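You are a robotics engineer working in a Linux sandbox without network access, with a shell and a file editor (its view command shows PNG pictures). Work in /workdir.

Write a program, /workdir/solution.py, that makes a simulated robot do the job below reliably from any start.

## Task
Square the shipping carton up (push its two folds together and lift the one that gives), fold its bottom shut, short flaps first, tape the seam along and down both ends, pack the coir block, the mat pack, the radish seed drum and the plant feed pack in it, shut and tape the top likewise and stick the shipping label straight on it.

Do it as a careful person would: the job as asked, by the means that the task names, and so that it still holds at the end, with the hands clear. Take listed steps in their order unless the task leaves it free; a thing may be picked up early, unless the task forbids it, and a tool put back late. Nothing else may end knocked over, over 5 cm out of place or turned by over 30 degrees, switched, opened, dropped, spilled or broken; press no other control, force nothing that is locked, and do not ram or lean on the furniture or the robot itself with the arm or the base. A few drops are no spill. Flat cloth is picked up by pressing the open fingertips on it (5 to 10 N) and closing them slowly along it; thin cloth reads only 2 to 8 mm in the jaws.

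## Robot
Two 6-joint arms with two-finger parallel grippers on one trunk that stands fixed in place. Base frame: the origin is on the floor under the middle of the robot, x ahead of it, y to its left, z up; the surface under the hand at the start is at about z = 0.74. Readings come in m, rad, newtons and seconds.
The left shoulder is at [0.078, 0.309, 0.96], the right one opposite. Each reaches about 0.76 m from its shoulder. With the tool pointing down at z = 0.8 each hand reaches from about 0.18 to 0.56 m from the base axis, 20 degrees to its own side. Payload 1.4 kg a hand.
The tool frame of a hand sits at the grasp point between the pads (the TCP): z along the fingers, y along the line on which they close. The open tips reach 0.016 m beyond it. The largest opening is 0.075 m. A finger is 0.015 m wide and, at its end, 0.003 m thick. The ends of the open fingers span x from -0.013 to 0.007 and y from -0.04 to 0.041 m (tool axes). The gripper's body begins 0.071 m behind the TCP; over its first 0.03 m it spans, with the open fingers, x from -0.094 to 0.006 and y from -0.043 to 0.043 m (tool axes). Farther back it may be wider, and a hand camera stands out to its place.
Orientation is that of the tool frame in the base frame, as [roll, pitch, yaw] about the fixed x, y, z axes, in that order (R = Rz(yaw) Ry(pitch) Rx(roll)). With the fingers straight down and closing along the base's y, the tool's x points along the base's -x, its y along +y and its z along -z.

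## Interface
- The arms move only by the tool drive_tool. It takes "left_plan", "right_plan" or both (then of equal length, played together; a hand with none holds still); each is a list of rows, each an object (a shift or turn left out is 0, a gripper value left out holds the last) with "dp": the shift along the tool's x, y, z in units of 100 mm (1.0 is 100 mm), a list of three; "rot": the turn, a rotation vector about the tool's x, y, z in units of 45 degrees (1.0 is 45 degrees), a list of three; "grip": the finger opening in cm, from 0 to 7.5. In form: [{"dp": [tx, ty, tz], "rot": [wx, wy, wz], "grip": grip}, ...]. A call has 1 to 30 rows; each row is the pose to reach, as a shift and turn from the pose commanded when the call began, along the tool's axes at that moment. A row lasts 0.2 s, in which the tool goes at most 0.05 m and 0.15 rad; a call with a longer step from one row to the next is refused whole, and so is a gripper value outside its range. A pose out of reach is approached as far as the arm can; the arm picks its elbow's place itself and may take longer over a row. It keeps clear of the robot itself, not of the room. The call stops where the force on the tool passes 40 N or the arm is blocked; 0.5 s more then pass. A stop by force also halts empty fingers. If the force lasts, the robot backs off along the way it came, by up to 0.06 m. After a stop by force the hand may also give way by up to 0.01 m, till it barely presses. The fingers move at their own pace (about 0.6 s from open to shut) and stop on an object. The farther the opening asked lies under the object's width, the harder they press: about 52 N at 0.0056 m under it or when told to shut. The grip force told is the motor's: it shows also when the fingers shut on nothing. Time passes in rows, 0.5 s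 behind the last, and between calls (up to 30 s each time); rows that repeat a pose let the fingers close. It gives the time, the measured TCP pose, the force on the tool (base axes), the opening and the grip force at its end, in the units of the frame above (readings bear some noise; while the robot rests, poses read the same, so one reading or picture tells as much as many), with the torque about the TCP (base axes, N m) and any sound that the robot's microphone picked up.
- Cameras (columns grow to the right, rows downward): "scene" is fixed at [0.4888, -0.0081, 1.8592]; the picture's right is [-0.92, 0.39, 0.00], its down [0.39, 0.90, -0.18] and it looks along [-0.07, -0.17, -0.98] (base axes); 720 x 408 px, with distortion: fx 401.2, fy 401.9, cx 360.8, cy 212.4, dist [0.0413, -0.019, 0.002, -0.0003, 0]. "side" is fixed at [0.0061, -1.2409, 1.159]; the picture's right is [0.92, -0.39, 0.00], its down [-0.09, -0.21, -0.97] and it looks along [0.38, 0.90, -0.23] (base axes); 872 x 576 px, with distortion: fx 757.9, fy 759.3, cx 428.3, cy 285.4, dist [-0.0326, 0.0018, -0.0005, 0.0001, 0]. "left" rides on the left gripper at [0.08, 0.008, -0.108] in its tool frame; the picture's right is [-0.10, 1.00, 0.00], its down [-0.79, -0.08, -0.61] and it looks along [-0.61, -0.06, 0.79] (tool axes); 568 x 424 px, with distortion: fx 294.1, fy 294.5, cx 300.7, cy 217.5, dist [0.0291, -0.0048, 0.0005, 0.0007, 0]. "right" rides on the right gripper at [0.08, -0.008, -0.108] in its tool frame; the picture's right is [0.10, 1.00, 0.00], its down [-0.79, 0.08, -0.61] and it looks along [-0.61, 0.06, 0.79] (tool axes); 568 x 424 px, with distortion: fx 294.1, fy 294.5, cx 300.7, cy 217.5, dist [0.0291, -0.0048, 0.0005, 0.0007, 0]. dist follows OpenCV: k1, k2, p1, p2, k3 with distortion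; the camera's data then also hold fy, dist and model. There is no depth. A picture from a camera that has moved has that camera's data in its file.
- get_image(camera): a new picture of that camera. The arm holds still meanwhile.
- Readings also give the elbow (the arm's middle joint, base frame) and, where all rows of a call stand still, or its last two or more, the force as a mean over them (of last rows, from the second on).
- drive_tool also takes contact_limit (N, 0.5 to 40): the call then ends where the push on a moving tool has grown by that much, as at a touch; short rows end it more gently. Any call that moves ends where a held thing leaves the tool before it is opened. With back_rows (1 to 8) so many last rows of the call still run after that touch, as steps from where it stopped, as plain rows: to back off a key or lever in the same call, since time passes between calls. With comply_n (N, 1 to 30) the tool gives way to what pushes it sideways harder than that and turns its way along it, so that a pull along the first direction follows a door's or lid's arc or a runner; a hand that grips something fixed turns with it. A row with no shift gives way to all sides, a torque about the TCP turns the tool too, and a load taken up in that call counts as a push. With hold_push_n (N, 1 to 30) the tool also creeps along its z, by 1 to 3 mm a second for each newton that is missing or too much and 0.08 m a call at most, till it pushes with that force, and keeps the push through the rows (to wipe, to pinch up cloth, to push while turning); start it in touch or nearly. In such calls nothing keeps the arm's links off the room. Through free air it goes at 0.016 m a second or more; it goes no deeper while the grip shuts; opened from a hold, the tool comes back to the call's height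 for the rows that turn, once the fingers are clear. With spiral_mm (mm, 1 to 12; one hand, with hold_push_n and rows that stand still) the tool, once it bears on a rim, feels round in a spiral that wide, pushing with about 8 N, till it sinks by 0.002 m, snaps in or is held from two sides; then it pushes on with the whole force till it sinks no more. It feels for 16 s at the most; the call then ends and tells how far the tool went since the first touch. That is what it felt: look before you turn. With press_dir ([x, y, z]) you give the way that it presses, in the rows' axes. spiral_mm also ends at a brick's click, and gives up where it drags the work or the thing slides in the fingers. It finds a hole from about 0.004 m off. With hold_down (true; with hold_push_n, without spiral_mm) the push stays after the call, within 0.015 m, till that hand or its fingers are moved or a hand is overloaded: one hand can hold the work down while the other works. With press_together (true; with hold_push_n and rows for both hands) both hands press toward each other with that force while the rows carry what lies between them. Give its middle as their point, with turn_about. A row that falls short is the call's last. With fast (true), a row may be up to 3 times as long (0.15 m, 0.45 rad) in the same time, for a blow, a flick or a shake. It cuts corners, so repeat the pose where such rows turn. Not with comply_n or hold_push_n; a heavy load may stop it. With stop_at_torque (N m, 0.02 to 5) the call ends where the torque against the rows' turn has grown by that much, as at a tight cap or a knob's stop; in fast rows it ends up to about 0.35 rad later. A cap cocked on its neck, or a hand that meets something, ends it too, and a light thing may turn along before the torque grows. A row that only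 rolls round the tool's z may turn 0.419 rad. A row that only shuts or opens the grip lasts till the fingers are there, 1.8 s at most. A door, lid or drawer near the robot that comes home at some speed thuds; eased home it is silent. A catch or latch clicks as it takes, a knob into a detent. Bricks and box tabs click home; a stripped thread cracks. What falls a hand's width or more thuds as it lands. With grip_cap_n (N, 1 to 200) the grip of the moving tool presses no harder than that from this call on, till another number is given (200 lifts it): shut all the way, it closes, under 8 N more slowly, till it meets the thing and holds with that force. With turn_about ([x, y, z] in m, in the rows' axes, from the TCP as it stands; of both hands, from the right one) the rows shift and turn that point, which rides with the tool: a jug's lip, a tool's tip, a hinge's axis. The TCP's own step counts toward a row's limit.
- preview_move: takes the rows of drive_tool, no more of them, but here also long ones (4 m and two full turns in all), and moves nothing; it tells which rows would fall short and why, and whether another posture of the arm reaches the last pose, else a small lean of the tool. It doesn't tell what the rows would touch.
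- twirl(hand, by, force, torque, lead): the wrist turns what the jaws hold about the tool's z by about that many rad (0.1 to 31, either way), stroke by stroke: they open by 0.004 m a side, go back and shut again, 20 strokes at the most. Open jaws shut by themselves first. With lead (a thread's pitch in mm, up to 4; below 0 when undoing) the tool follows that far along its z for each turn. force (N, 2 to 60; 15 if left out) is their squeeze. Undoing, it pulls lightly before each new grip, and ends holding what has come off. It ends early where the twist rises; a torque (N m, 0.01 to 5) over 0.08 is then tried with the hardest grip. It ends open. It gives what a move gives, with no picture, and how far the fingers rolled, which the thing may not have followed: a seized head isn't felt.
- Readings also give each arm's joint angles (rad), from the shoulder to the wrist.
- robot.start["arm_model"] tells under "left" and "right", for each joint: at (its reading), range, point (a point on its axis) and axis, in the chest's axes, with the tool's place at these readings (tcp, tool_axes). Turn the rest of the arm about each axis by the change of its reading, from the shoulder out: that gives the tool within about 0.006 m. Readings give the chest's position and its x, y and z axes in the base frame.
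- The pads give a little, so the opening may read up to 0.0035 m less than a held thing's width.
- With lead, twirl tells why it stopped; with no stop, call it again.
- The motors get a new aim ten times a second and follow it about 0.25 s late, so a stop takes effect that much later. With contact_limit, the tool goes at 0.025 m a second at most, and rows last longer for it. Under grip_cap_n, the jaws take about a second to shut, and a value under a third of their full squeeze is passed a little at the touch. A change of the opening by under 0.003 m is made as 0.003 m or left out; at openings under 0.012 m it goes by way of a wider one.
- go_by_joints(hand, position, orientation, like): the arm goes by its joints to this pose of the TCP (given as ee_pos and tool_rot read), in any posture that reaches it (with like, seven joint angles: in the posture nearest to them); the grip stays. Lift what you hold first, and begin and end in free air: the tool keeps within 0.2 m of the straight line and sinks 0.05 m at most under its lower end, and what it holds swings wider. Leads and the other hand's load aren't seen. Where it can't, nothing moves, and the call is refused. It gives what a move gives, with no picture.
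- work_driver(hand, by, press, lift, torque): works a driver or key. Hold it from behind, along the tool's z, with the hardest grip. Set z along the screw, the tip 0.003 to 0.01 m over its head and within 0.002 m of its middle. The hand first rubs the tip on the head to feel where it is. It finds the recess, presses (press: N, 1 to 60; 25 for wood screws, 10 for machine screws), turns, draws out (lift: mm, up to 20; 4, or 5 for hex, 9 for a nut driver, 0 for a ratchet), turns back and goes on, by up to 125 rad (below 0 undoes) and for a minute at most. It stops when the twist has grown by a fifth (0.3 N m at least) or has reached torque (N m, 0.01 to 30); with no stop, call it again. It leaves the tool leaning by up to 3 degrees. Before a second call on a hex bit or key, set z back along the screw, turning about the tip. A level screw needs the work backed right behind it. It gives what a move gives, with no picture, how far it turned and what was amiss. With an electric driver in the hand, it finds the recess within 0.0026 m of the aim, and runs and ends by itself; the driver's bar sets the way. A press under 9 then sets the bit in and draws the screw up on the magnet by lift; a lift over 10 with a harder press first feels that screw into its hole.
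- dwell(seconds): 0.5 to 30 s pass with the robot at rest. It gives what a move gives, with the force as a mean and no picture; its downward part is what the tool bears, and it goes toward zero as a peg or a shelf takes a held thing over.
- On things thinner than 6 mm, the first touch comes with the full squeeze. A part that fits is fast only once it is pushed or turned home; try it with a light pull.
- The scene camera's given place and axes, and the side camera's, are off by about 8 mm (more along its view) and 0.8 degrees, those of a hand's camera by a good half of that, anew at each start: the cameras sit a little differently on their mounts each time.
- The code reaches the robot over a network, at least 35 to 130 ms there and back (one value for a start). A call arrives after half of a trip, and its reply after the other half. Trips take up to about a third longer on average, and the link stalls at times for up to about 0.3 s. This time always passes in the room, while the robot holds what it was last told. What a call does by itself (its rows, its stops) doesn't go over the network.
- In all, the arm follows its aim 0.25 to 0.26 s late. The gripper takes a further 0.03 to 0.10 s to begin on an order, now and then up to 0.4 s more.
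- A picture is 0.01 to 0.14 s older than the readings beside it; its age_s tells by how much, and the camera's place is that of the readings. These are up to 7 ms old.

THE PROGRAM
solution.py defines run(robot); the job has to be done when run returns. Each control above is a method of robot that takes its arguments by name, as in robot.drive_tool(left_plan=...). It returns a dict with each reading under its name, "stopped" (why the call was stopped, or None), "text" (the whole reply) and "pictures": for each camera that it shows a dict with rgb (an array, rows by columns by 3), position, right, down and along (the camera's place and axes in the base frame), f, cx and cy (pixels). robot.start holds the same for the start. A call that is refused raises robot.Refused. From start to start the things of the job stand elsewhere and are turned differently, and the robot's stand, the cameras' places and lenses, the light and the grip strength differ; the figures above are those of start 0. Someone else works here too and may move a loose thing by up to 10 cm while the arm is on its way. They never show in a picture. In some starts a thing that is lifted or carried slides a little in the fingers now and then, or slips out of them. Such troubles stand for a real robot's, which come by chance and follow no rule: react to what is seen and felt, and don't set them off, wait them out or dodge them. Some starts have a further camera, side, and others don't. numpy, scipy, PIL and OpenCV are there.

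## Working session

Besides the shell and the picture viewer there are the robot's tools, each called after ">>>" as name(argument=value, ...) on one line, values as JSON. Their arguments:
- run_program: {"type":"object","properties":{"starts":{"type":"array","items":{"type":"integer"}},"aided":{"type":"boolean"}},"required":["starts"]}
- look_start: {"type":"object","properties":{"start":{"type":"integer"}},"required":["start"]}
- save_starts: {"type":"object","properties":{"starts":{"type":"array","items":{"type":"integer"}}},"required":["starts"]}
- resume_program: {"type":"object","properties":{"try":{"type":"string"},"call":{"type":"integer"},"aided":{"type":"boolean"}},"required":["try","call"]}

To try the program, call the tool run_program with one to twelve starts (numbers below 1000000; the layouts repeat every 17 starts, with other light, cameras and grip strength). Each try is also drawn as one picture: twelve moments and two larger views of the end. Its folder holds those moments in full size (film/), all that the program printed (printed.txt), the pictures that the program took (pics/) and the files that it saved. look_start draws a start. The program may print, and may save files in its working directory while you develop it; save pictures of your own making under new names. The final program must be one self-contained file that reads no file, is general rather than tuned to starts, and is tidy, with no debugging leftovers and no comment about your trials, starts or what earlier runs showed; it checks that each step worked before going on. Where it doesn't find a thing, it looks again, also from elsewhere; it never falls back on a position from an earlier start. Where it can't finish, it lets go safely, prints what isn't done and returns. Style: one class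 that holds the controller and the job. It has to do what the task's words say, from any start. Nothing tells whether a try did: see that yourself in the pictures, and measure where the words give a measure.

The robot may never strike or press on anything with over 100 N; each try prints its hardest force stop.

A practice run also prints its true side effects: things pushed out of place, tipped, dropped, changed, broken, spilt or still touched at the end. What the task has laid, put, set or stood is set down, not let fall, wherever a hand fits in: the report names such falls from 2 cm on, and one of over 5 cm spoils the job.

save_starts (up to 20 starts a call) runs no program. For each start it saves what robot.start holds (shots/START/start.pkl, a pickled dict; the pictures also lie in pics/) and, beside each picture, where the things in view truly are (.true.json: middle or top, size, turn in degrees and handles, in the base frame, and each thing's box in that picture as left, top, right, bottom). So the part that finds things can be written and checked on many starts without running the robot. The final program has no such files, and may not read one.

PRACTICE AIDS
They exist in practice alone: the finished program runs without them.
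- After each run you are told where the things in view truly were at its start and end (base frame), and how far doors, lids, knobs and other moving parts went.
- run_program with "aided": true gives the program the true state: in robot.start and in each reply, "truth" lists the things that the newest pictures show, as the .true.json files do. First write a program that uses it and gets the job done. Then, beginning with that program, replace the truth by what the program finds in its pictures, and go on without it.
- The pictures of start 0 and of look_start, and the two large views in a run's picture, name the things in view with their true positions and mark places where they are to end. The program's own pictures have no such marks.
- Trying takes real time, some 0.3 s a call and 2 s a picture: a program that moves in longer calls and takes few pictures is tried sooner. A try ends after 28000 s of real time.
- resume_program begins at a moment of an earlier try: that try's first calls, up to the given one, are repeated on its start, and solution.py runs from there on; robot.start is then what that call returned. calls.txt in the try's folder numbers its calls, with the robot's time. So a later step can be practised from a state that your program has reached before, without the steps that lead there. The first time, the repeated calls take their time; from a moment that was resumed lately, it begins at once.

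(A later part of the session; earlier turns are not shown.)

```bash
cd /workdir && cat src/80_job.py src/90_run.py
```

```text
    # ------------------------------------------------------------ the job

    def lay_out(self, goal):
        """Slides the flat carton toward where both hands can square it. A wide turn has to wait till it is there."""
        carton = self.things["carton"]
        if goal.R[:, 0] @ carton.R[:, 0] < cos(70) and norm(goal.p - carton.p) > 0.1:
            goal = changed(goal, R=carton.R)
        self.slide("carton", goal, {hand: vec(0, 0.1 * side, 0.007) for hand, side in SIDE.items()})

    def squaring_steps(self, goal):
        while not np.allclose(np.c_[goal.p, goal.R], np.c_[self.things["carton"].p, self.things["carton"].R]):
            self.lay_out(goal)
        self.square_up()
        self.carry_carton(-1, self.work.spot, -90)

    def closing_steps(self, work):
        self.note("carton", Record(kind="carton", angle=88, flaps={}, p=vec(*work.spot, self.table_z + HEIGHT / 2 + FLAP), R=rot(Z, -90) @ rot(X, -90)))
        for end in (-1, 1):
            self.fold_flaps()
            self.carry_carton(end, work.spot, work.yaw)
            self.fold_flaps()
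            self.stow("right")
            self.bear_gun(WORKING_GRASP)
            self.hold_flaps()
            self.tape_seam()
            self.unload("right")
            if end < 0:
                self.tumble(work)
                self.tumble(work)
                self.carry_carton(1, work.spot, -90)
        gun = self.things["gun"]
        gaps = [box_distance(gun.p + GUN_BALLS[:, :3] @ gun.R.T, box) - GUN_BALLS[:, 3] for box in solid(self.things["carton"])]
        self.rehearsal.gap = min(self.rehearsal.gap, np.min(gaps) - 0.015)

    def plan_work(self):
        """Chooses where and how turned the carton is to be closed, by going through the steps in thought."""
        choices = sorted(product((0.425, 0.41, 0.44), np.arange(-0.21, 0.1, 0.03), (0, -5, 5)),
                         key=lambda c: abs(c[0] - 0.425) + abs(c[1] + 0.025) + abs(c[2]) / 250)
        self.zones["work"] = best = cheapest(lambda work: self.rehearse(Packer.closing_steps, work),
                                             [Record(spot=vec(x, y), yaw=min(-21 + 100 * y, -22) + turn) for x, y, turn in choices], 1.5)
        self.work = best.choice
        log('   work', self.work.spot, self.work.yaw, best.cost, best.room, best.gap, best.apart, best.why)

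    def plan_squaring(self):
        """Chooses where to square the carton: where it lies if that will do, else as near there as may be."""
        carton = self.things["carton"]

        def effort(goal):
            return norm(goal.p - carton.p) / 0.2 + abs(wrap(heading(goal.R[:, 0]) - heading(carton.R[:, 0]))) / 60

        goals = [changed(carton, p=vec(x, side * y, carton.p[2]), R=rot(Z, side * yaw))
                 for x, y, yaw, side in product((0.34, 0.37, 0.4, 0.43, 0.46), np.arange(0, 0.3, 0.04), range(80, 121, 10), (-1, 1))]
        goals = sorted((goal for goal in goals if effort(goal) > 0.2 and carton.angle < 5 and self.inside_table(goal.p) > 0.1), key=effort)[:200]
        self.zones["squaring"] = best = cheapest(lambda goal: self.rehearse(Packer.squaring_steps, goal, effort(goal) / 2), [carton] + goals,
                                                 1 + 1.5 * self.tries["sliding the flat carton"])
        log('   squaring', best.choice.p, heading(best.choice.R[:, 0]), effort(best.choice), best.cost, best.room, best.gap, best.apart, best.why)
        return best.choice

    def tape(self):
        """Presses the long flaps down and tapes the seam."""
        self.take_gun(WORKING_GRASP)
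        self.hold_flaps()
        if self.tape_seam():
            self.taped.add(self.lid().end)
        self.stow("left", outward=20)
        self.put_down("right", self.arms["right"].load.thing)

    def next_step(self):
        """What has to be done now, going by what was last seen: its name, the method and its arguments."""
        carton, gun, end = self.things["carton"], self.things["gun"], 1 if self.taped else -1
        part = "top" if end > 0 else "bottom"

        def folded(walls):
            return min(carton.flaps.get((wall, end), 0) for wall in walls) > 35

        if len(self.taped) < 2:
            self.zones.pop("squaring", None)
            unsquared = abs(carton.R[2, 2]) > 0.5 and carton.angle < 68
            goal = self.plan_squaring() if unsquared else carton
            parking = self.plan_parking()
            for name in self.in_the_way():
                return f"moving the {name} aside", self.relocate, name
            if parking is not gun:
                return "laying the tape gun ready", self.shift_gun, parking
            if goal is not carton:
                return "sliding the flat carton", self.lay_out, goal
            if unsquared:
                return "squaring the carton", self.square_up, (24, 27, 22, 30, 25, 25)[self.tries["squaring the carton"]]
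            if end * carton.R[2, 1] < 0.5 and abs(carton.R[2, 2]) < 0.5:
                return "turning the carton over", self.tumble, self.work
            yaw = self.work.yaw if folded(SHORT) else -90
            astray = norm(carton.p[:2] - self.work.spot) / 0.012 + abs(wrap(heading(carton.R[:, 0]) - yaw, 180)) / 6
            if folded(LONG) and astray > 4:
                return "setting the carton straight", self.tumble, self.work, 0
            if end * carton.R[2, 1] < 0.5 or astray > (2.5 if folded(SHORT) and not folded(LONG) else 4):
                return f"standing the carton {part} up at {yaw:.0f} degrees", self.carry_carton, end, self.work.spot, yaw
            for name in SLOTS:
                if end > 0 and name in self.things:
                    self.zones.clear()
                    return f"packing the {name}", self.pack, name
            if not folded(LONG):
                return f"folding the {part}'s {'long' if folded(SHORT) else 'short'} flaps", self.fold_flaps
            return f"taping the {part}", self.tape
        if norm(gun.p - self.gun_home.p) > 0.02 or gun.R[:, 0] @ self.gun_home.R[:, 0] < cos(8):
            return "putting the tape gun back", self.shift_gun, self.gun_home
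        if not self.label:
            return "sticking the label on", self.stick_label
        return None

    def recover(self):
        """After a step has gone wrong: puts back what is still held, lets go of the carton and backs away."""
        for hand, arm in sorted(self.arms.items(), key=lambda item: not item[1].load):
            pose = self.pose(hand)
            if arm.load and self.gap(hand) < arm.load.width - 0.012:
                self.missed = arm.load.thing.kind
                self.release(hand, changed(arm.load.thing, p=vec(*pose.p[:2], arm.load.thing.p[2])), 0.03)
            with suppress(Trouble):
                self.move(0.06, **{one: self.pose(one) for one in ([hand] if arm.load else SIDE)})
                if not arm.load:
                    self.unload(hand)
                    self.set_grip(hand, max(self.gap(hand), 0.015))
                self.move(0.06, **{hand: self.raised(hand, pose, 0.04)})
            if not arm.in_step:
                self.resync(hand)
            if arm.load:
                self.put_down(hand, arm.load.thing)
        self.stow(*sorted(SIDE, key=lambda hand: -self.aim(hand).p[2]), outward=20)

    def do_job(self):
        try:
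            self.persist("surveying the table", self.survey)
            self.mark('cal')
            self.plan_work()
            self.work_on()
            print("The carton is packed, taped and labelled.")
        except Trouble as trouble:
            left = {"the bottom": -1 not in self.taped, **{f"packing the {name}": name not in self.packed for name in GOODS},
                    "the top": 1 not in self.taped, "the label": not self.label}
            print(f"Stopped, because {trouble}. Not done: {', '.join(filter(left.get, left))}.")
            log('EXC', trouble, self.where(trouble))
        self.attempt("clearing the hands", self.stow, *SIDE)

    def persist(self, task, *step):
        if not any(self.attempt(task, *step) for _ in range(3)):
            raise Trouble(f"{task} does not work")

    def attempt(self, task, method, *arguments):
        """Does one step; tells whether it went through without trouble."""
        try:
            method(*arguments)
            return True
        except Trouble as trouble:
            print(f"While {task}: {trouble}.")
            log('TROUBLE', trouble, self.where(trouble))
        for _ in range(3):
            self.seed += 1
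            with suppress(Trouble):
                self.recover()
                break
        return False

    def work_on(self):
        while step := self.next_step():
            task, before = step[0], self.things["carton"]
            self.tries[task] += 1
            if self.tries[task] > 5:
                raise Trouble(f"{task} does not work")
            log('>>', task)
            self.attempt(*step)
            self.persist("looking at the carton", self.observe, before)
            if self.missed:
                self.persist(f"looking for the {self.missed}", self.hunt, self.missed)
                self.missed = None
            self.mark(task)


def run(robot):
    Packer(robot).do_job()
```

```bash
cd /workdir && cat src/00_geometry.py src/10_shapes.py
```

```text
"""Squares, tapes, packs and labels a shipping carton with two soft arms.

Lengths are in metres, forces in newtons, joint angles in radians and all other angles in degrees.
"""
from collections import Counter, namedtuple
from contextlib import suppress
from copy import copy, deepcopy
from itertools import product
from types import SimpleNamespace as Record

import cv2
import numpy as np
from scipy.ndimage import gaussian_filter1d, minimum_filter1d
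from scipy.sparse.csgraph import dijkstra
from scipy.spatial.transform import Rotation

# ---------------------------------------------------------------- geometry

DEG = np.pi / 180
X, Y, Z = EYE = np.eye(3)
ZERO = np.zeros(3)
DOWN = np.diag([-1.0, 1.0, -1.0])
Box = namedtuple("Box", "centre half axes")
Way = namedtuple("Way", "p R grip push", defaults=(None, ZERO))


class Trouble(Exception):
    """A step cannot be done or did not work."""


def vec(*values):
    return np.array(values, float)


def norm(v):
    return np.linalg.norm(v, axis=-1)


def unit(v):
    return np.asarray(v, float) / np.maximum(norm(v), 1e-12)[..., None]


def sin(angle):
    return np.sin(np.asarray(angle) * DEG)


def cos(angle):
    return np.cos(np.asarray(angle) * DEG)


def wrap(angle, period=360):
    return (angle + period / 2) % period - period / 2


def heading(v):
    return np.arctan2(v[..., 1], v[..., 0]) / DEG


def rot(axis, angle):
    """Rotation matrices about a unit axis, one for each angle."""
    c, s = cos(angle)[..., None, None], sin(angle)[..., None, None]
    x, y, z = axis
    return c * EYE + s * np.array([[0, -z, y], [z, 0, -x], [-y, x, 0]]) + (1 - c) * np.outer(axis, axis)


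def spin(rotvec):
    return cv2.Rodrigues(np.asarray(rotvec, float))[0]


def unspin(R):
    return Rotation.from_matrix(R).as_rotvec()


def apply(R, v):
    return (R @ np.asarray(v, float)[..., None])[..., 0]


def grid(*axes):
    """All combinations of the given values, as one flat array for each axis."""
    return [a.ravel() for a in np.meshgrid(*axes, indexing="ij")]


def placed(boxes, origin, R):
    return [Box(origin + R @ b.centre, b.half, R @ b.axes) for b in boxes]


def box_distance(points, box):
    d = np.abs((points - box.centre) @ box.axes) - box.half
    return norm(np.maximum(d, 0)) + np.minimum(d.max(-1), 0)


def ball_gap(a, b):
    """Least gap between two sets of balls, each given as rows of x, y, z, radius."""
    square = (a[..., :, None, :3] ** 2).sum(-1) + (b[..., None, :, :3] ** 2).sum(-1)
    square = square - 2 * a[..., :3] @ np.swapaxes(b[..., :3], -1, -2)
    return (np.sqrt(np.maximum(square, 0)) - a[..., :, None, 3] - b[..., None, :, 3]).min((-1, -2))


# ---------------------------------------------------------------- the arms

SIDE = {"left": 1, "right": -1}
OTHER = {"left": "right", "right": "left"}
Q_LOW = vec(-2.583, -1.535, 0.035, -1.535, 0.035, -2.059)
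Q_HIGH = vec(3.019, 2.059, 3.054, 1.535, 3.106, 2.059)
STIFFNESS = vec(80, 80, 80, 10, 10, 10)
FRICTION_LAG = vec(0.48, 1.48, 1.05, 1.3, 1.0, 0.87) * DEG
UPPER_ARM, FOREARM, WRIST, HAND = 0.264, vec(-0.06, 0, 0.245), 0.074, vec(0.044, 0, 0.166)
TIP, TIP_RADIUS = vec(-0.002, 0, 0.011), 0.005
ROBOT_BODY = [Box(vec(0.045, 0, 0.848), vec(0.12, 0.42, 0.02), EYE),
              Box(vec(-0.02, 0, 1.1), vec(0.05, 0.05, 0.6), EYE),
              Box(vec(0.065, 0.3, 0.93), vec(0.05, 0.05, 0.065), EYE),
              Box(vec(0.065, -0.3, 0.93), vec(0.05, 0.05, 0.065), EYE)]


def leaning(way, tilt, roll):
    """Tool axes with the fingers tilted from straight down toward a heading; roll is the heading of the gripper's back."""
    return rot(Z, way) @ rot(Y, -np.asarray(tilt)) @ rot(Z, roll - way) @ DOWN


def by_tip(point, R, grip=None, push=ZERO):
    return Way(point - R @ TIP, R, grip, push)


def arm_foot(hand):
    return vec(0.06, 0.3 * SIDE[hand], 0.96)


def links(q, hand):
    """Origin and axes of upper arm, forearm, wrist and tool."""
    a, side = np.moveaxis(np.asarray(q), -1, 0) / DEG, SIDE[hand]
    turret = rot(Z, -side * a[0])
    upper = turret @ rot(Y, a[1])
    fore = upper @ rot(Y, a[2])
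    wrist = fore @ rot(Y, a[3])
    tool = wrist @ rot(X, side * (90 - a[4])) @ rot(Z, -side * a[5])
    shoulder = arm_foot(hand) + 0.02 * turret[..., 0]
    elbow = shoulder + UPPER_ARM * upper[..., 2]
    knuckle = elbow + fore @ FOREARM
    return [(shoulder, upper), (elbow, fore), (knuckle, wrist), (knuckle + WRIST * wrist[..., 2] + tool @ HAND, tool)]


def forward(q, hand):
    return links(q, hand)[-1]


def inverse(p, R, hand):
    """Joint angles for tool poses, and the room left to the nearest limit (below 0: out of reach)."""
    side = SIDE[hand]
    w = p - R @ HAND - arm_foot(hand)
    azimuth = np.arctan2(w[..., 1], w[..., 0])
    local = rot(Z, -azimuth / DEG) @ R
    sway = np.arcsin(np.clip(-local[..., 1, 2], -1, 1))
    pitch = (np.arctan2(local[..., 0, 2], local[..., 2, 2]) + 0.5) % (2 * np.pi) - 0.5
    rest = rot(X, -sway / DEG) @ rot(Y, -pitch / DEG) @ local
    out = np.hypot(w[..., 0], w[..., 1]) - 0.02 - WRIST * np.sin(pitch)
    up = w[..., 2] - WRIST * np.cos(pitch)
    span, fore = np.hypot(out, up), norm(FOREARM)
    bend = np.arccos(np.clip((span ** 2 - UPPER_ARM ** 2 - fore ** 2) / (2 * UPPER_ARM * fore), -1, 1))
    shoulder = np.arctan2(out, up) - np.arctan2(fore * np.sin(bend), UPPER_ARM + fore * np.cos(bend))
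    elbow = bend + np.arctan2(-FOREARM[0], FOREARM[2])
    q = np.stack([-side * azimuth, shoulder, elbow, pitch - shoulder - elbow, np.pi / 2 - side * sway,
                  -side * np.arctan2(rest[..., 1, 0], rest[..., 0, 0])], -1)
    return q, np.minimum(np.minimum(q - Q_LOW, Q_HIGH - q).min(-1), 10 * (UPPER_ARM + fore - span))


def joint_torques(q, hand, point, force):
    """What the joints must give for a force at a point that is given in the tool's axes."""
    (shoulder, upper), (elbow, _), (knuckle, wrist), (p, tool) = links(q, hand)
    side, across, hub = SIDE[hand], upper[:, 1], knuckle + WRIST * wrist[:, 2]
    axes = np.array([-side * Z, across, across, across, -side * wrist[:, 0], -side * tool[:, 2]])
    pivots = np.array([arm_foot(hand), shoulder, elbow, knuckle, hub, hub])
    return np.cross(axes, p + tool @ point - pivots) @ force


def reading_shift(q, hand, error):
    """The part of the readings' error that is a plain shift; it fades as the arm stretches."""
    out = error[6] * np.cos(q[..., 0]) - SIDE[hand] * error[7] * np.sin(q[..., 0])
    kept = np.clip(0.028 * (q[..., 2] - 0.38 - 7 * out + error[12]) / (np.abs(out) + 1e-6), 0, 1)
    return error[6:9] * (1 - (1 - kept[..., None]) * (X + Y))


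def true_forward(q, hand, error):
    """Tool pose of an arm whose readings are off by error: joint zeros (6), shift (3), turn (3) and its fading."""
    p, R = forward(q + error[:6], hand)
    tilt, foot = spin(error[9:12]), arm_foot(hand)
    return foot + reading_shift(q, hand, error) + (p - foot) @ tilt.T, tilt @ R


def true_inverse(p, R, hand, error):
    tilt, foot, shift = spin(error[9:12]), arm_foot(hand), error[6:9]
    for _ in range(6):
        q, room = inverse(foot + (p - foot - shift) @ tilt, tilt.T @ R, hand)
        q, before = q - error[:6], shift
        shift = reading_shift(q, hand, error)
        if np.abs(shift - before).max() < 2e-4:
            break
    return q, np.minimum(room, np.minimum(q - Q_LOW, Q_HIGH - q).min(-1))


def link_balls(hand, grip):
    """Balls that fill the four links, each in its own axes; the fingers come last."""
    line, gap = np.linspace, grip / 2
    tool = [line((-0.044, 0, -0.172, 0.032), (-0.044, 0, -0.112, 0.032), 3),
            line((0.01, 0, -0.128, 0.007), (0.06, 0, -0.128, 0.007), 3), [(0.09, 0.008 * SIDE[hand], -0.124, 0.016)]]
    tool += [line((-0.08, y, -0.085, 0.016), (-0.008, y, -0.085, 0.016), 4) for y in (-0.028, 0.028)]
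    for s in (-1, 1):
        tool += [line((-0.005, s * (gap + 0.011), -0.06, 0.013), (-0.08, s * (gap + 0.011), -0.06, 0.013), 3),
                 line((-0.002, s * (gap + 0.007), -0.035, 0.009), (-0.053, s * (gap + 0.007), -0.037, 0.009), 3)]
    for s in (-1, 1):
        tool += [[(0.001, s * (gap + 0.004), -0.012, 0.006), (-0.029, s * (gap + 0.004), -0.012, 0.006),
                  (-0.002, s * (gap + 0.002), 0.011, 0.005)]]
    return [line((0, 0, 0.09, 0.042), (0, 0, 0.264, 0.046), 5),
            line((-0.06, 0, 0.02, 0.036), (-0.06, 0, 0.2, 0.032), 6),
            vec((0, -0.012, 0, 0.036), (0, 0.012, 0, 0.036), (-0.045, 0, 0.035, 0.026), (-0.068, 0, WRIST, 0.036)),
            np.vstack(tool)]


FINGER_BALLS = 6


# ---------------------------------------------------------------- the things

LENGTH, WIDTH, HEIGHT, CARD, FLAP = 0.21, 0.15, 0.101, 0.0035, 0.0765
WALLS = ("front", "right", "back", "left")
LONG, SHORT = WALLS[::2], WALLS[1::2]
GOODS = {"coir block": vec(0.085, 0.052, 0.032), "mat pack": vec(0.095, 0.05, 0.028),
         "radish seed drum": vec(0.05, 0.05, 0.044), "plant feed pack": vec(0.04, 0.04, 0.042)}
SLOTS = {"mat pack": (-0.066, -0.012), "coir block": (0.066, -0.015), "radish seed drum": (0, 0.028), "plant feed pack": (0, -0.034)}
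ROLL, ROLLER, ROLLER_RADIUS = vec(0.125, 0.026, 0), vec(0.234, -0.034, 0), 0.012
GUN_BALLS = np.vstack([np.linspace((-0.05, 0, 0, 0.018), (0.06, 0, 0, 0.018), 4), (0.19, -0.01, 0, 0.029), (0.222, -0.028, 0, 0.028),
                       [(*ROLL + 0.03 * rot(Z, angle)[:, 0], 0.029) for angle in range(0, 360, 45)]])
WORKING_GRASP = Way(0.035 * X, leaning(0, 10, 180))
TABLE, LABEL, FEEDER = vec(0.7, 1.2), vec(0.114, 0.076), vec(0.118, 0.12, 0.075)


def carton_plates(carton):
    """Walls and flaps in the carton's axes: x along the seam, y from bottom to top, z from front to back.

    Each plate has its x along the crease, its y toward the top and its z outward.
    """
    lean = WIDTH * vec(cos(carton.angle), 0, sin(carton.angle))
    corners = np.array([ZERO, LENGTH * X, LENGTH * X + lean, lean]) - (LENGTH * X + lean) / 2
    plates = {}
    for k, wall in enumerate(WALLS):
        a, b = corners[k], corners[(k + 1) % 4]
        axes = np.column_stack([unit(a - b), Y, np.cross(unit(a - b), Y)])
        middle, half = (a + b) / 2 + CARD / 2 * axes[:, 2], vec(norm(a - b) / 2, HEIGHT / 2 - 0.004 * (k % 2), CARD / 2)
        plates[wall] = Box(middle, half, axes)
        for end in (-1, 1):
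            folded = axes @ rot(X, -end * carton.flaps.get((wall, end), 0))
            plates[wall, end] = Box(middle + end * (half[1] * Y + FLAP / 2 * folded[:, 1]),
                                    vec(half[0] - 0.003, FLAP / 2, CARD / 2), folded)
    return plates


def tape_track(at):
    """The roller's way up the far wall, along the seam and down the near wall, measured from the lid's middle.

    Gives the roller's axis, the way ahead, the way into the card and the lean of the gun's handle.
    """
    end, radius = 0.0985, 0.022
    bend = radius * np.pi / 2
    R = rot(Y, np.interp(at, (-end - bend, -end, end, end + bend), (90, 0, 0, -90)))
    point = radius * R[:, 2] - np.clip(at, -end, end) * X - (0.008 + max(abs(at) - end - bend, 0)) * Z
    return point, -R[:, 0], -R[:, 2], np.interp(at, (-0.02, end + 0.02), (-5, 45))


def solid(thing):
    """Boxes that fill a thing. A carton has its origin in its middle, the gun in its handle, the rest on the table."""
    if thing.kind == "carton":
        boxes = carton_plates(thing).values()
        if thing.angle < 5:
            boxes = [Box(ZERO, vec((LENGTH + WIDTH) / 2, HEIGHT / 2 + FLAP, 0.006), EYE)]
    elif thing.kind == "gun":
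        boxes = [Box(ZERO, vec(0.061, 0.011, 0.017), EYE), Box(ROLL, vec(0.05, 0.05, 0.029), EYE),
                 Box(vec(0.2, -0.02, 0), vec(0.048, 0.018, 0.029), rot(Z, -25))]
    elif thing.kind == "leaflet":
        boxes = [Box(vec(0.095, 0, 0.132), vec(0.163, 0.21, 0.004), rot(Y, -55)),
                 Box(vec(0.12, 0, 0.04), vec(0.075, 0.21, 0.04), EYE)]
    elif thing.kind == "feeder":
        boxes = [Box(0.0375 * Z, vec(0.06, 0.06, 0.0375), EYE), Box(vec(-0.07, 0, 0.075), vec(0.014, 0.038, 0.001), EYE)]
    else:
        boxes = [Box(GOODS[thing.kind][2] / 2 * Z, GOODS[thing.kind] / 2, EYE)]
    return placed(boxes, thing.p, thing.R)


def changed(thing, **changes):
    return Record(**{**vars(thing), **changes})


def cheapest(plan, choices, enough=0):
    """The cheapest of the plans that can be made for the choices, or the first one that is cheap enough."""
    plans, fault = [], Trouble("there is no room")
    for choice in choices:
        try:
            plans.append(plan(choice))
        except Trouble as trouble:
            fault = trouble
        if plans and plans[-1].cost < enough:
            break
    if not plans:
        raise fault
    return min(plans, key=lambda made: made.cost)
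```

```bash
cd /workdir && cat src/70_tape.py src/75_goods.py
```

```text
    # ------------------------------------------------------------ taping

    def take_gun(self, grasp):
        gun = self.things["gun"]
        self.travel(right=self.raised("right", Way(gun.p + gun.R @ grasp.p, gun.R @ grasp.R, 0.06), 0.06))
        gun = self.confirm("gun", "right")
        way = Way(gun.p + gun.R @ grasp.p, gun.R @ grasp.R)
        self.move(0.06, right=way)
        self.grasp("right", "gun", grasp, 0.022)
        self.gun_home = self.gun_home or gun
        self.bear_gun(grasp)
        self.move(0.08, right=self.raised("right", way, 0.05))

    def bear_gun(self, grasp):
        arm = self.arms["right"]
        arm.held = np.c_[(GUN_BALLS[:, :3] - grasp.p) @ grasp.R, GUN_BALLS[:, 3]]
        arm.weight, arm.weight_at, arm.contact = 4.6, (vec(0.11, 0.015, 0) - grasp.p) @ grasp.R, (ROLLER - grasp.p) @ grasp.R

    def plain_grasp(self, *guns):
        """A grasp of the gun's handle from behind that serves at all these places."""
        tilt = np.arange(0, 66, 5)
        R = np.array([gun.R for gun in guns]) @ leaning(0, tilt[:, None], 0)
        best = self.rate("right", np.array([gun.p + 0.015 * gun.R[:, 0] for gun in guns]), R, 0.06, (tilt / 50) ** 2,
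                         ("table",), ("gun", "arm", *GOODS), spare=0.2)[0]
        return Way(0.015 * X, leaning(0, tilt[best.index], 0))

    def plan_parking(self):
        """A place for the gun, clear of the work, where the hand can take it from the roller's side. It may lie there already."""
        gun = self.things["gun"]
        self.zones.pop("gun", None)
        x, y, yaw = grid(np.arange(0.1, 0.6, 0.02), np.arange(-0.8, -0.2, 0.02), range(-40, 120, 10))
        p, R = np.vstack([gun.p, np.c_[x, y, 0 * x + gun.p[2]]]), np.vstack([[gun.R], rot(Z, yaw)])
        q, room = true_inverse(p + R @ WORKING_GRASP.p, R @ WORKING_GRASP.R, "right", self.arms["right"].error)
        keep = np.flatnonzero((room > 0.06) & (q[:, 5] > 0))
        p, R = p[keep], R[keep]
        centres, radii = p[:, None] + GUN_BALLS[:, :3] @ np.swapaxes(R, 1, 2), GUN_BALLS[:, 3]
        gap = (self.free_room(centres, ("gun", *GOODS)) - radii).min(1)
        crowd = sum((norm(centres - self.things[name].p) < 0.1).any(1) for name in GOODS if name in self.things)
        cost = 6 * np.maximum(1 - gap / 0.025, 0) ** 2 + 0.3 * crowd + 3 * norm(p - gun.p + 0.1 * (R - gun.R)[..., 0]) + 4 * (keep > 0)
        best = self.rate("right", (p + R @ WORKING_GRASP.p)[:, None], (R @ WORKING_GRASP.R)[:, None], 0.06, cost,
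                         ("table",), ("gun", "carton", "arm", *GOODS))[0]
        log('   park', keep[best.index] > 0, p[best.index], heading(R[best.index, :, 0]), gap[best.index], best.room, best.gap)
        place = changed(gun, p=p[best.index], R=R[best.index]) if keep[best.index] else gun
        self.zones["gun"] = Record(boxes=solid(place), balls=vec(*[(*at.p + 0.03 * at.R[:, 0], 0.04) for at in (gun, place)]))
        return place

    def shift_gun(self, place):
        self.take_gun(self.plain_grasp(self.things["gun"], place))
        self.put_down("right", place)

    def gun_at(self, point, lean, push=ZERO):
        """The hand's pose that has the roller's axis at a point in the lid's axes and the handle leaning ahead."""
        lid = self.lid()
        R = lid.R @ rot(Y, -lean) @ np.column_stack([-Z, X, -Y]) @ WORKING_GRASP.R
        return Way(lid.at(*point) - R @ self.arms["right"].contact, R, None, lid.R @ push)

    def roller(self):
        lid, pose = self.lid(), self.pose("right")
        return (pose.p + pose.R @ self.arms["right"].contact - lid.p) @ lid.R

    def correct_roller(self, error):
        """Notes that the roller lies so far, in the lid's axes, from where the grasp should have put it."""
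        self.arms["right"].contact = self.arms["right"].contact + self.lid().R @ error @ self.pose("right").R

    def sight_roller(self):
        """Shows the roller to the left hand's camera, which looks along the seam, to learn where it truly is."""
        if self.rehearsal:
            return
        empty, lid = self.look("left"), self.lid()
        self.travel(right=self.gun_at((0.145, 0, 0.06), 12))
        self.settle("right")
        change = np.subtract(*(tints(cv2.GaussianBlur(view.rgb, (3, 3), 0.8)) for view in (self.look("left"), empty)))
        y, z = np.mgrid[-60:61, -50:26] / 1000
        pixels = project(empty, lid.p + (self.roller() + np.dstack([0 * y, y, z])) @ lid.R.T)
        roller = np.pad(np.ones((51, 10)), ((8, 8), (9, 0)))
        new = sample(np.minimum(norm(change * np.float32((0.8, 2, 2))), 1) * empty.open, pixels)
        score = cv2.filter2D(new, -1, roller / roller.sum() - (1 - roller) / (1 - roller).sum())
        error = vec(0, y.flat[score.argmax()], z.flat[score.argmax()] + ROLLER_RADIUS)
        log('   check roller', error, score.max())
        if score.max() < 0.3 or norm(error) > 0.035:
            raise Trouble("the roller is not where it should be")
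        self.correct_roller(error)

    def roller_miss(self, at, trust=0.004):
        """How far the pressing roller is from a point of its track. It rests on the card, so a miss in that way is an error of the readings."""
        point, _, inward, _ = tape_track(at)
        if not self.rehearsal:
            self.correct_roller(np.clip((point - self.roller()) @ inward, -trust, trust) * inward)
        miss = point - self.roller()
        if abs(miss @ inward) > 0.015:
            raise Trouble("the roller has left its track")
        return miss - (miss @ inward) * inward

    def land_roller(self, start, at):
        """Lifts the roller and sets it down lightly elsewhere on its track. Pressed round a corner, the soft arm would jump off."""
        point, _, inward, lean = tape_track(at)
        self.move(0.06, right=[self.gun_at(p - 0.011 * way, leans) for p, _, way, leans in map(tape_track, np.linspace(start, at, 6))])
        for _ in range(3):
            miss = point - self.roller()
            log('   hover', miss)
            if norm(miss - (miss @ inward) * inward) < 0.004:
                break
            self.settle("right")
        self.move(0.04, right=self.gun_at(point + 0.008 * inward, lean, 1.8 * inward))
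        log('   landed', self.roller())
        self.roller_miss(at, 0.01)

    def roll_tape(self, at, until):
        """Presses the roller along a straight part of its track; harder, if the tape is not heard to unroll. Tells all that was heard."""
        def press(target):
            nonlocal extra
            point, ahead, inward, lean = tape_track(target)
            self.move(0.05, right=self.gun_at(point, lean, (target > at) * 0.7 * ahead + (self.tape_force - 1.5 * inward[2]) * inward + extra))
            miss = self.roller_miss(target)
            extra = np.clip(extra + vec(35, 70, 70) * miss, -4, 4)
            log('   roll', target, self.roller(), extra.round(1), mm((self.arms['right'].contact @ WORKING_GRASP.R.T + WORKING_GRASP.p - ROLLER)), self.heard)
            return target - max(0, miss @ ahead - 0.004)

        extra, heard, self.heard = ZERO, "", ""
        press(at)
        for _ in range(16):
            heard, self.heard = heard + self.heard, "rip" if self.rehearsal else ""
            reached = press(min(at + np.clip((until - at) / 2, 0.014, 0.024), until))
            if "rip" not in self.heard and reached > at + 0.012 and self.tape_force < 9:
                press(at)
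                self.tape_force += 1
            elif reached > until - 0.003:
                return heard + self.heard
            else:
                at = reached
        raise Trouble("the tape gun does not move on")

    def lift_off(self, hand, height=0.03):
        aim = self.aim(hand)
        self.move(0.06, **{hand: [Way(aim.p, aim.R), Way(aim.p + height * Z, aim.R)]})

    def tape_seam(self):
        """Lays a strip up the far wall, along the seam and down the near wall, and cuts it by leaning the gun back.

        Tells whether the strip was heard to unroll without tearing on the way.
        """
        lid = self.lid()
        self.move(0.08, right=self.gun_at((0.1, 0, 0.04), 0))
        self.land_roller(-0.085, -0.085)
        self.land_roller(-0.085, -0.172)
        heard = [self.roll_tape(-0.172, -0.136).replace("snap", "", 1)]
        self.land_roller(-0.136, -0.0985)
        heard.append(self.roll_tape(-0.0985, -0.04))
        self.lift_off("left", 0.02)
        R = leaning(lid.yaw - 90, 45, lid.yaw + 90)
        ways = [by_tip(lid.at(0, 0.058, 0.03), R, 0.07), by_tip(lid.at(0, 0.058, 0.004), R, 0.07, -20 * Z)]
        above, aside = map(self.easer("left", ways, range(-10, 11, 5), range(-10, 41, 10)), ways)
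        self.travel(left=above)
        self.move(0.05, left=aside)
        heard.append(self.roll_tape(-0.04, 0.094))
        self.land_roller(0.094, 0.144)
        heard.append(self.roll_tape(0.147, 0.161))
        self.roll_tape(0.161, 0.171)
        whole = all("rip" in sounds and "snap" not in sounds for sounds in heard)
        end, self.heard = tape_track(0.171)[0], ""
        for lean in (38, 30, 22, 14, 5, -5):
            blade = max(0, 0.023 * cos(lean) - 0.012 * sin(lean) - ROLLER_RADIUS)
            self.move(0.05, right=self.gun_at(end - blade * X, lean, 3 * X - Z))
            if self.rehearsal or "snap" in self.heard:
                break
        self.move(0.06, right=[self.gun_at(point, lean) for point in (end, end - 0.03 * X, (-0.15, 0, 0.05))])
        self.lift_off("left")
        log('   check tape', whole, lean, self.tape_force, *heard)
        return whole

    # ------------------------------------------------------------ picking and placing

    def raised(self, hand, way, height):
        """The pose so much higher, with the fingers pointing outward as far as the arm needs to get there."""
        p = way.p + height * Z
        R = rot(unit(np.cross(p - arm_foot(hand), Z)), np.arange(0, 60, 3)) @ way.R
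        return way._replace(p=p, R=R[np.argmax(true_inverse(p, R, hand, self.arms[hand].error)[1] > 0.15)])

    def pinch(self, hand, name, offset=0.0, best_tilt=0, leeway=40):
        """The best pose to pinch one of the goods near its top; hold is the pose once the pads have squared it."""
        good, size = self.things[name], GOODS[name]
        yaw, tilt, skew, sway = grid(range(0, 360, 15 if "drum" in name else 90 if size[0] == size[1] else 180),
                                     range(-20, 71, 5), (0,) if "drum" in name else range(-30, 31, 10), range(-16, 17, 8))
        yaw = yaw + heading(good.R[:, 0])
        tip = good.p + rot(Z, yaw)[..., 0] * (tilt / 7000 - offset)[:, None] + (size[2] - 0.009 - np.abs(sway) / 3000)[:, None] * Z
        R = rot(Z, yaw + skew) @ rot(X, sway) @ leaning(0, tilt, 0)
        cost = ((tilt - best_tilt) ** 2 + (2.5 * skew) ** 2 + (5 * sway) ** 2) / leeway ** 2
        best = self.rate(hand, (tip - R @ TIP)[:, None], R[:, None], 0.075, cost, ("table",), (name, "arm"), ample=0.015, spare=0.2)[0]
        k = best.index
        return changed(best, hand=hand, hold=by_tip(tip[k], leaning(yaw[k], tilt[k], yaw[k])))

    def grasp(self, hand, name, hold, width, force=200):
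        """Shuts the fingers on a thing; hold is the pose that the tool then has in the thing's axes."""
        self.settle(hand)
        self.set_grip(hand, 0, force)
        if abs(self.gap(hand) - width) > 0.008:
            raise Trouble(f"the {name} is not in the fingers")
        self.arms[hand].load = Record(thing=self.things.pop(name), width=width, p=hold.p, R=hold.R)

    def pick(self, name, pinch):
        good, size, hand, way, hold = self.things[name], GOODS[name], pinch.hand, pinch.ways[0], pinch.hold
        hold = Way((hold.p - good.p) @ good.R, good.R.T @ hold.R)
        self.travel(**{hand: self.raised(hand, Way(way.p - 0.045 * way.R[:, 2], way.R, 0.075), 0.015)})
        way = way._replace(p=way.p + self.confirm(name, hand).p - good.p)
        self.move(0.06, **{hand: way})
        self.grasp(hand, name, hold, size[1], 12)
        balls = np.linspace(-0.5, 0.5, 3)[:, None] * (size[0] - size[1]) * X + size[2] / 2 * Z
        self.arms[hand].held = np.c_[(balls - hold.p) @ hold.R, [0.6 * size[1]] * 3]
        self.move(0.08, **{hand: self.raised(hand, way, 0.06)})

    def release(self, hand, place, wider):
        arm = self.arms[hand]
        self.set_grip(hand, min(arm.load.width + wider, 0.075))
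        self.unload(hand)
        self.things[place.kind] = place

    def unload(self, hand):
        arm = self.arms[hand]
        arm.load, arm.held, arm.weight, arm.contact = None, np.zeros((0, 4)), 0.0, TIP

    def put_down(self, hand, place):
        arm = self.arms[hand]
        way = Way(place.p + place.R @ arm.load.p, place.R @ arm.load.R)
        self.travel(**{hand: self.raised(hand, way, 0.05)})
        self.move(0.05, **{hand: way})
        arm.weight = 0.0
        self.move(**{hand: way._replace(push=-2 * Z)})
        self.release(hand, place, 0.03)
        self.move(**{hand: self.raised(hand, way, 0.06)})

    def in_the_way(self):
        """The goods that lie where the work will be, the worst first."""
        gaps = {name: self.zone_gap(lattice(solid(self.things[name])[0], 3)).min() for name in GOODS if name in self.things}
        return sorted((name for name in gaps if gaps[name] < 0.012 - 0.012 * self.tries[f"moving the {name} aside"]), key=gaps.get)

    def relocate(self, name, taker=None):
        """Sets one of the goods down at a free spot, handy for the hand that is to take it next."""
        good, size = self.things[name], GOODS[name]
        near = min(SIDE, key=lambda hand: norm(good.p - arm_foot(hand)))
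        outward = (good.p - arm_foot(near)) * (1, 1, 0)
        if norm(outward) > 0.69:
            self.make_way(OTHER[near], np.r_[good.p, 0.3][None])
            return self.slide(name, changed(good, p=good.p - 0.08 * unit(outward)), {near: (size[2] + 0.004) * Z - 0.012 * unit(outward)})
        x, y = grid(np.arange(0.2, 0.8, 0.025), np.arange(-0.8, 0.81, 0.025))
        spots = np.c_[x, y, 0 * x + self.table_z]
        around = spots[:, None] + circle(norm(size[:2]) / 2, size[2])[::3]
        gap = np.min([self.free_room(around, (name,)).min(1)] + [norm(spots - self.things[other].p) - 0.085
                                                                 for other in GOODS if other in self.things and other != name], 0)

        def plan(hand):
            pinch, away = self.pinch(hand, name), (spots - arm_foot(taker or hand))[:, :2]
            cost = 6 * np.maximum(1 - gap / 0.04, 0) ** 2 + ((norm(away) - 0.36) / 0.12) ** 2 + 2 * norm(spots - good.p)
            cost += (np.maximum(-SIDE[hand] * y, 0) / 0.1) ** 2
            k, turn = grid(np.argsort(cost + 50 * np.maximum(norm(spots - arm_foot(hand)) - 0.65, 0))[:60], range(-60, 61, 15))
            turns = rot(Z, heading(away[k]) - heading(-pinch.hold.R[:, 0]) + turn)
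            put = self.rate(hand, (spots[k] + turns @ (pinch.hold.p - good.p))[:, None], (turns @ pinch.hold.R)[:, None], 0.075,
                            cost[k] + (turn / 70) ** 2, ("table",), (name, "arm"), ample=0.02)[0]
            return Record(cost=pinch.cost + put.cost, pinch=pinch, balls=np.vstack([pinch.balls, put.balls]),
                          place=changed(good, p=spots[k[put.index]], R=turns[put.index] @ good.R))

        best = cheapest(plan, SIDE)
        log('   relocate', best.pinch.hand, best.place.p, best.cost, best.pinch.cost, best.pinch.gap)
        self.make_way(OTHER[best.pinch.hand], best.balls)
        self.pick(name, best.pinch)
        self.put_down(best.pinch.hand, best.place)

    def slot_pose(self, hand, name, slot):
        """How the hand gets lowest over a place in the carton, whose opening is hardly larger than it."""
        lid, size = self.lid(), GOODS[name]
        oblong = size[0] > size[1]
        yaw, skew, tilt, sway, offset, fall = grid((90, 270) if oblong else range(0, 360, 90), (0,) if oblong else range(-40, 41, 20),
                                                   range(-15, 16, 5), range(-12, 13, 4), (0.015, 0.028) if oblong else (0,), (0.006, 0.013, 0.02, 0.03))
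        R = lid.R @ leaning(yaw + skew, tilt, yaw + skew) @ rot(X, sway)
        p = slot + (2 * CARD + fall + size[2] / 2)[:, None] * Z + apply(R, offset[:, None] * X + (0.009 - size[2] / 2) * Z - TIP)
        best = self.rate(hand, p[:, None] + vec(0, 0.02, 0.04, 0.065)[:, None] * Z, np.repeat(R[:, None], 4, 1), size[1] + 0.004,
                         (fall / 0.015) ** 2 + (sway / 20) ** 2 + (tilt / 20) ** 2 + (skew / 60) ** 2, ignore=(name, "arm"), ample=0.01, spare=0.12)[0]
        log('   slot', [a[best.index].item() for a in (yaw, skew, tilt, sway, offset, fall)])
        return changed(best, tilt=tilt[best.index], offset=offset[best.index])

    def pack(self, name):
        """Sets one of the goods in its place in the carton or, if it lies awkwardly for that, somewhere handier first."""
        good, lid = self.things[name], self.lid()
        slot = vec(*lid.at(*SLOTS[name], 0)[:2], self.table_z)

        def plan(hand):
            put = self.slot_pose(hand, name, slot)
            with suppress(Trouble):
                pinch = self.pinch(hand, name, put.offset, put.tilt, 12)
                if pinch.cost < 3 + 2 * self.tries[f"packing the {name}"]:
                    return Record(cost=put.cost + pinch.cost, hand=hand, put=put, pinch=pinch)
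            return Record(cost=put.cost + 10 + 10 * norm(good.p - arm_foot(hand)), hand=hand, pinch=None)

        best = cheapest(plan, SIDE)
        log('   pack', best.hand, best.cost, best.pinch and (round(best.put.cost, 1), round(best.put.gap, 3), round(best.put.room, 2), round(best.pinch.gap, 3)))
        if not best.pinch:
            return self.relocate(name, best.hand)
        hand, (low, *_, high) = best.hand, best.put.ways
        entry = self.raised(hand, low, HEIGHT + FLAP)
        self.stow(OTHER[hand], outward=20)
        self.pick(name, best.pinch)
        self.travel(**{hand: entry})
        self.confirm("carton", hand)
        self.move(0.08, **{hand: high})
        self.settle(hand)
        self.move(0.04, **{hand: low})
        self.release(hand, good, 0.01)
        self.packed.add(self.things.pop(name).kind)
        self.move(0.08, **{hand: [high, entry]})
```

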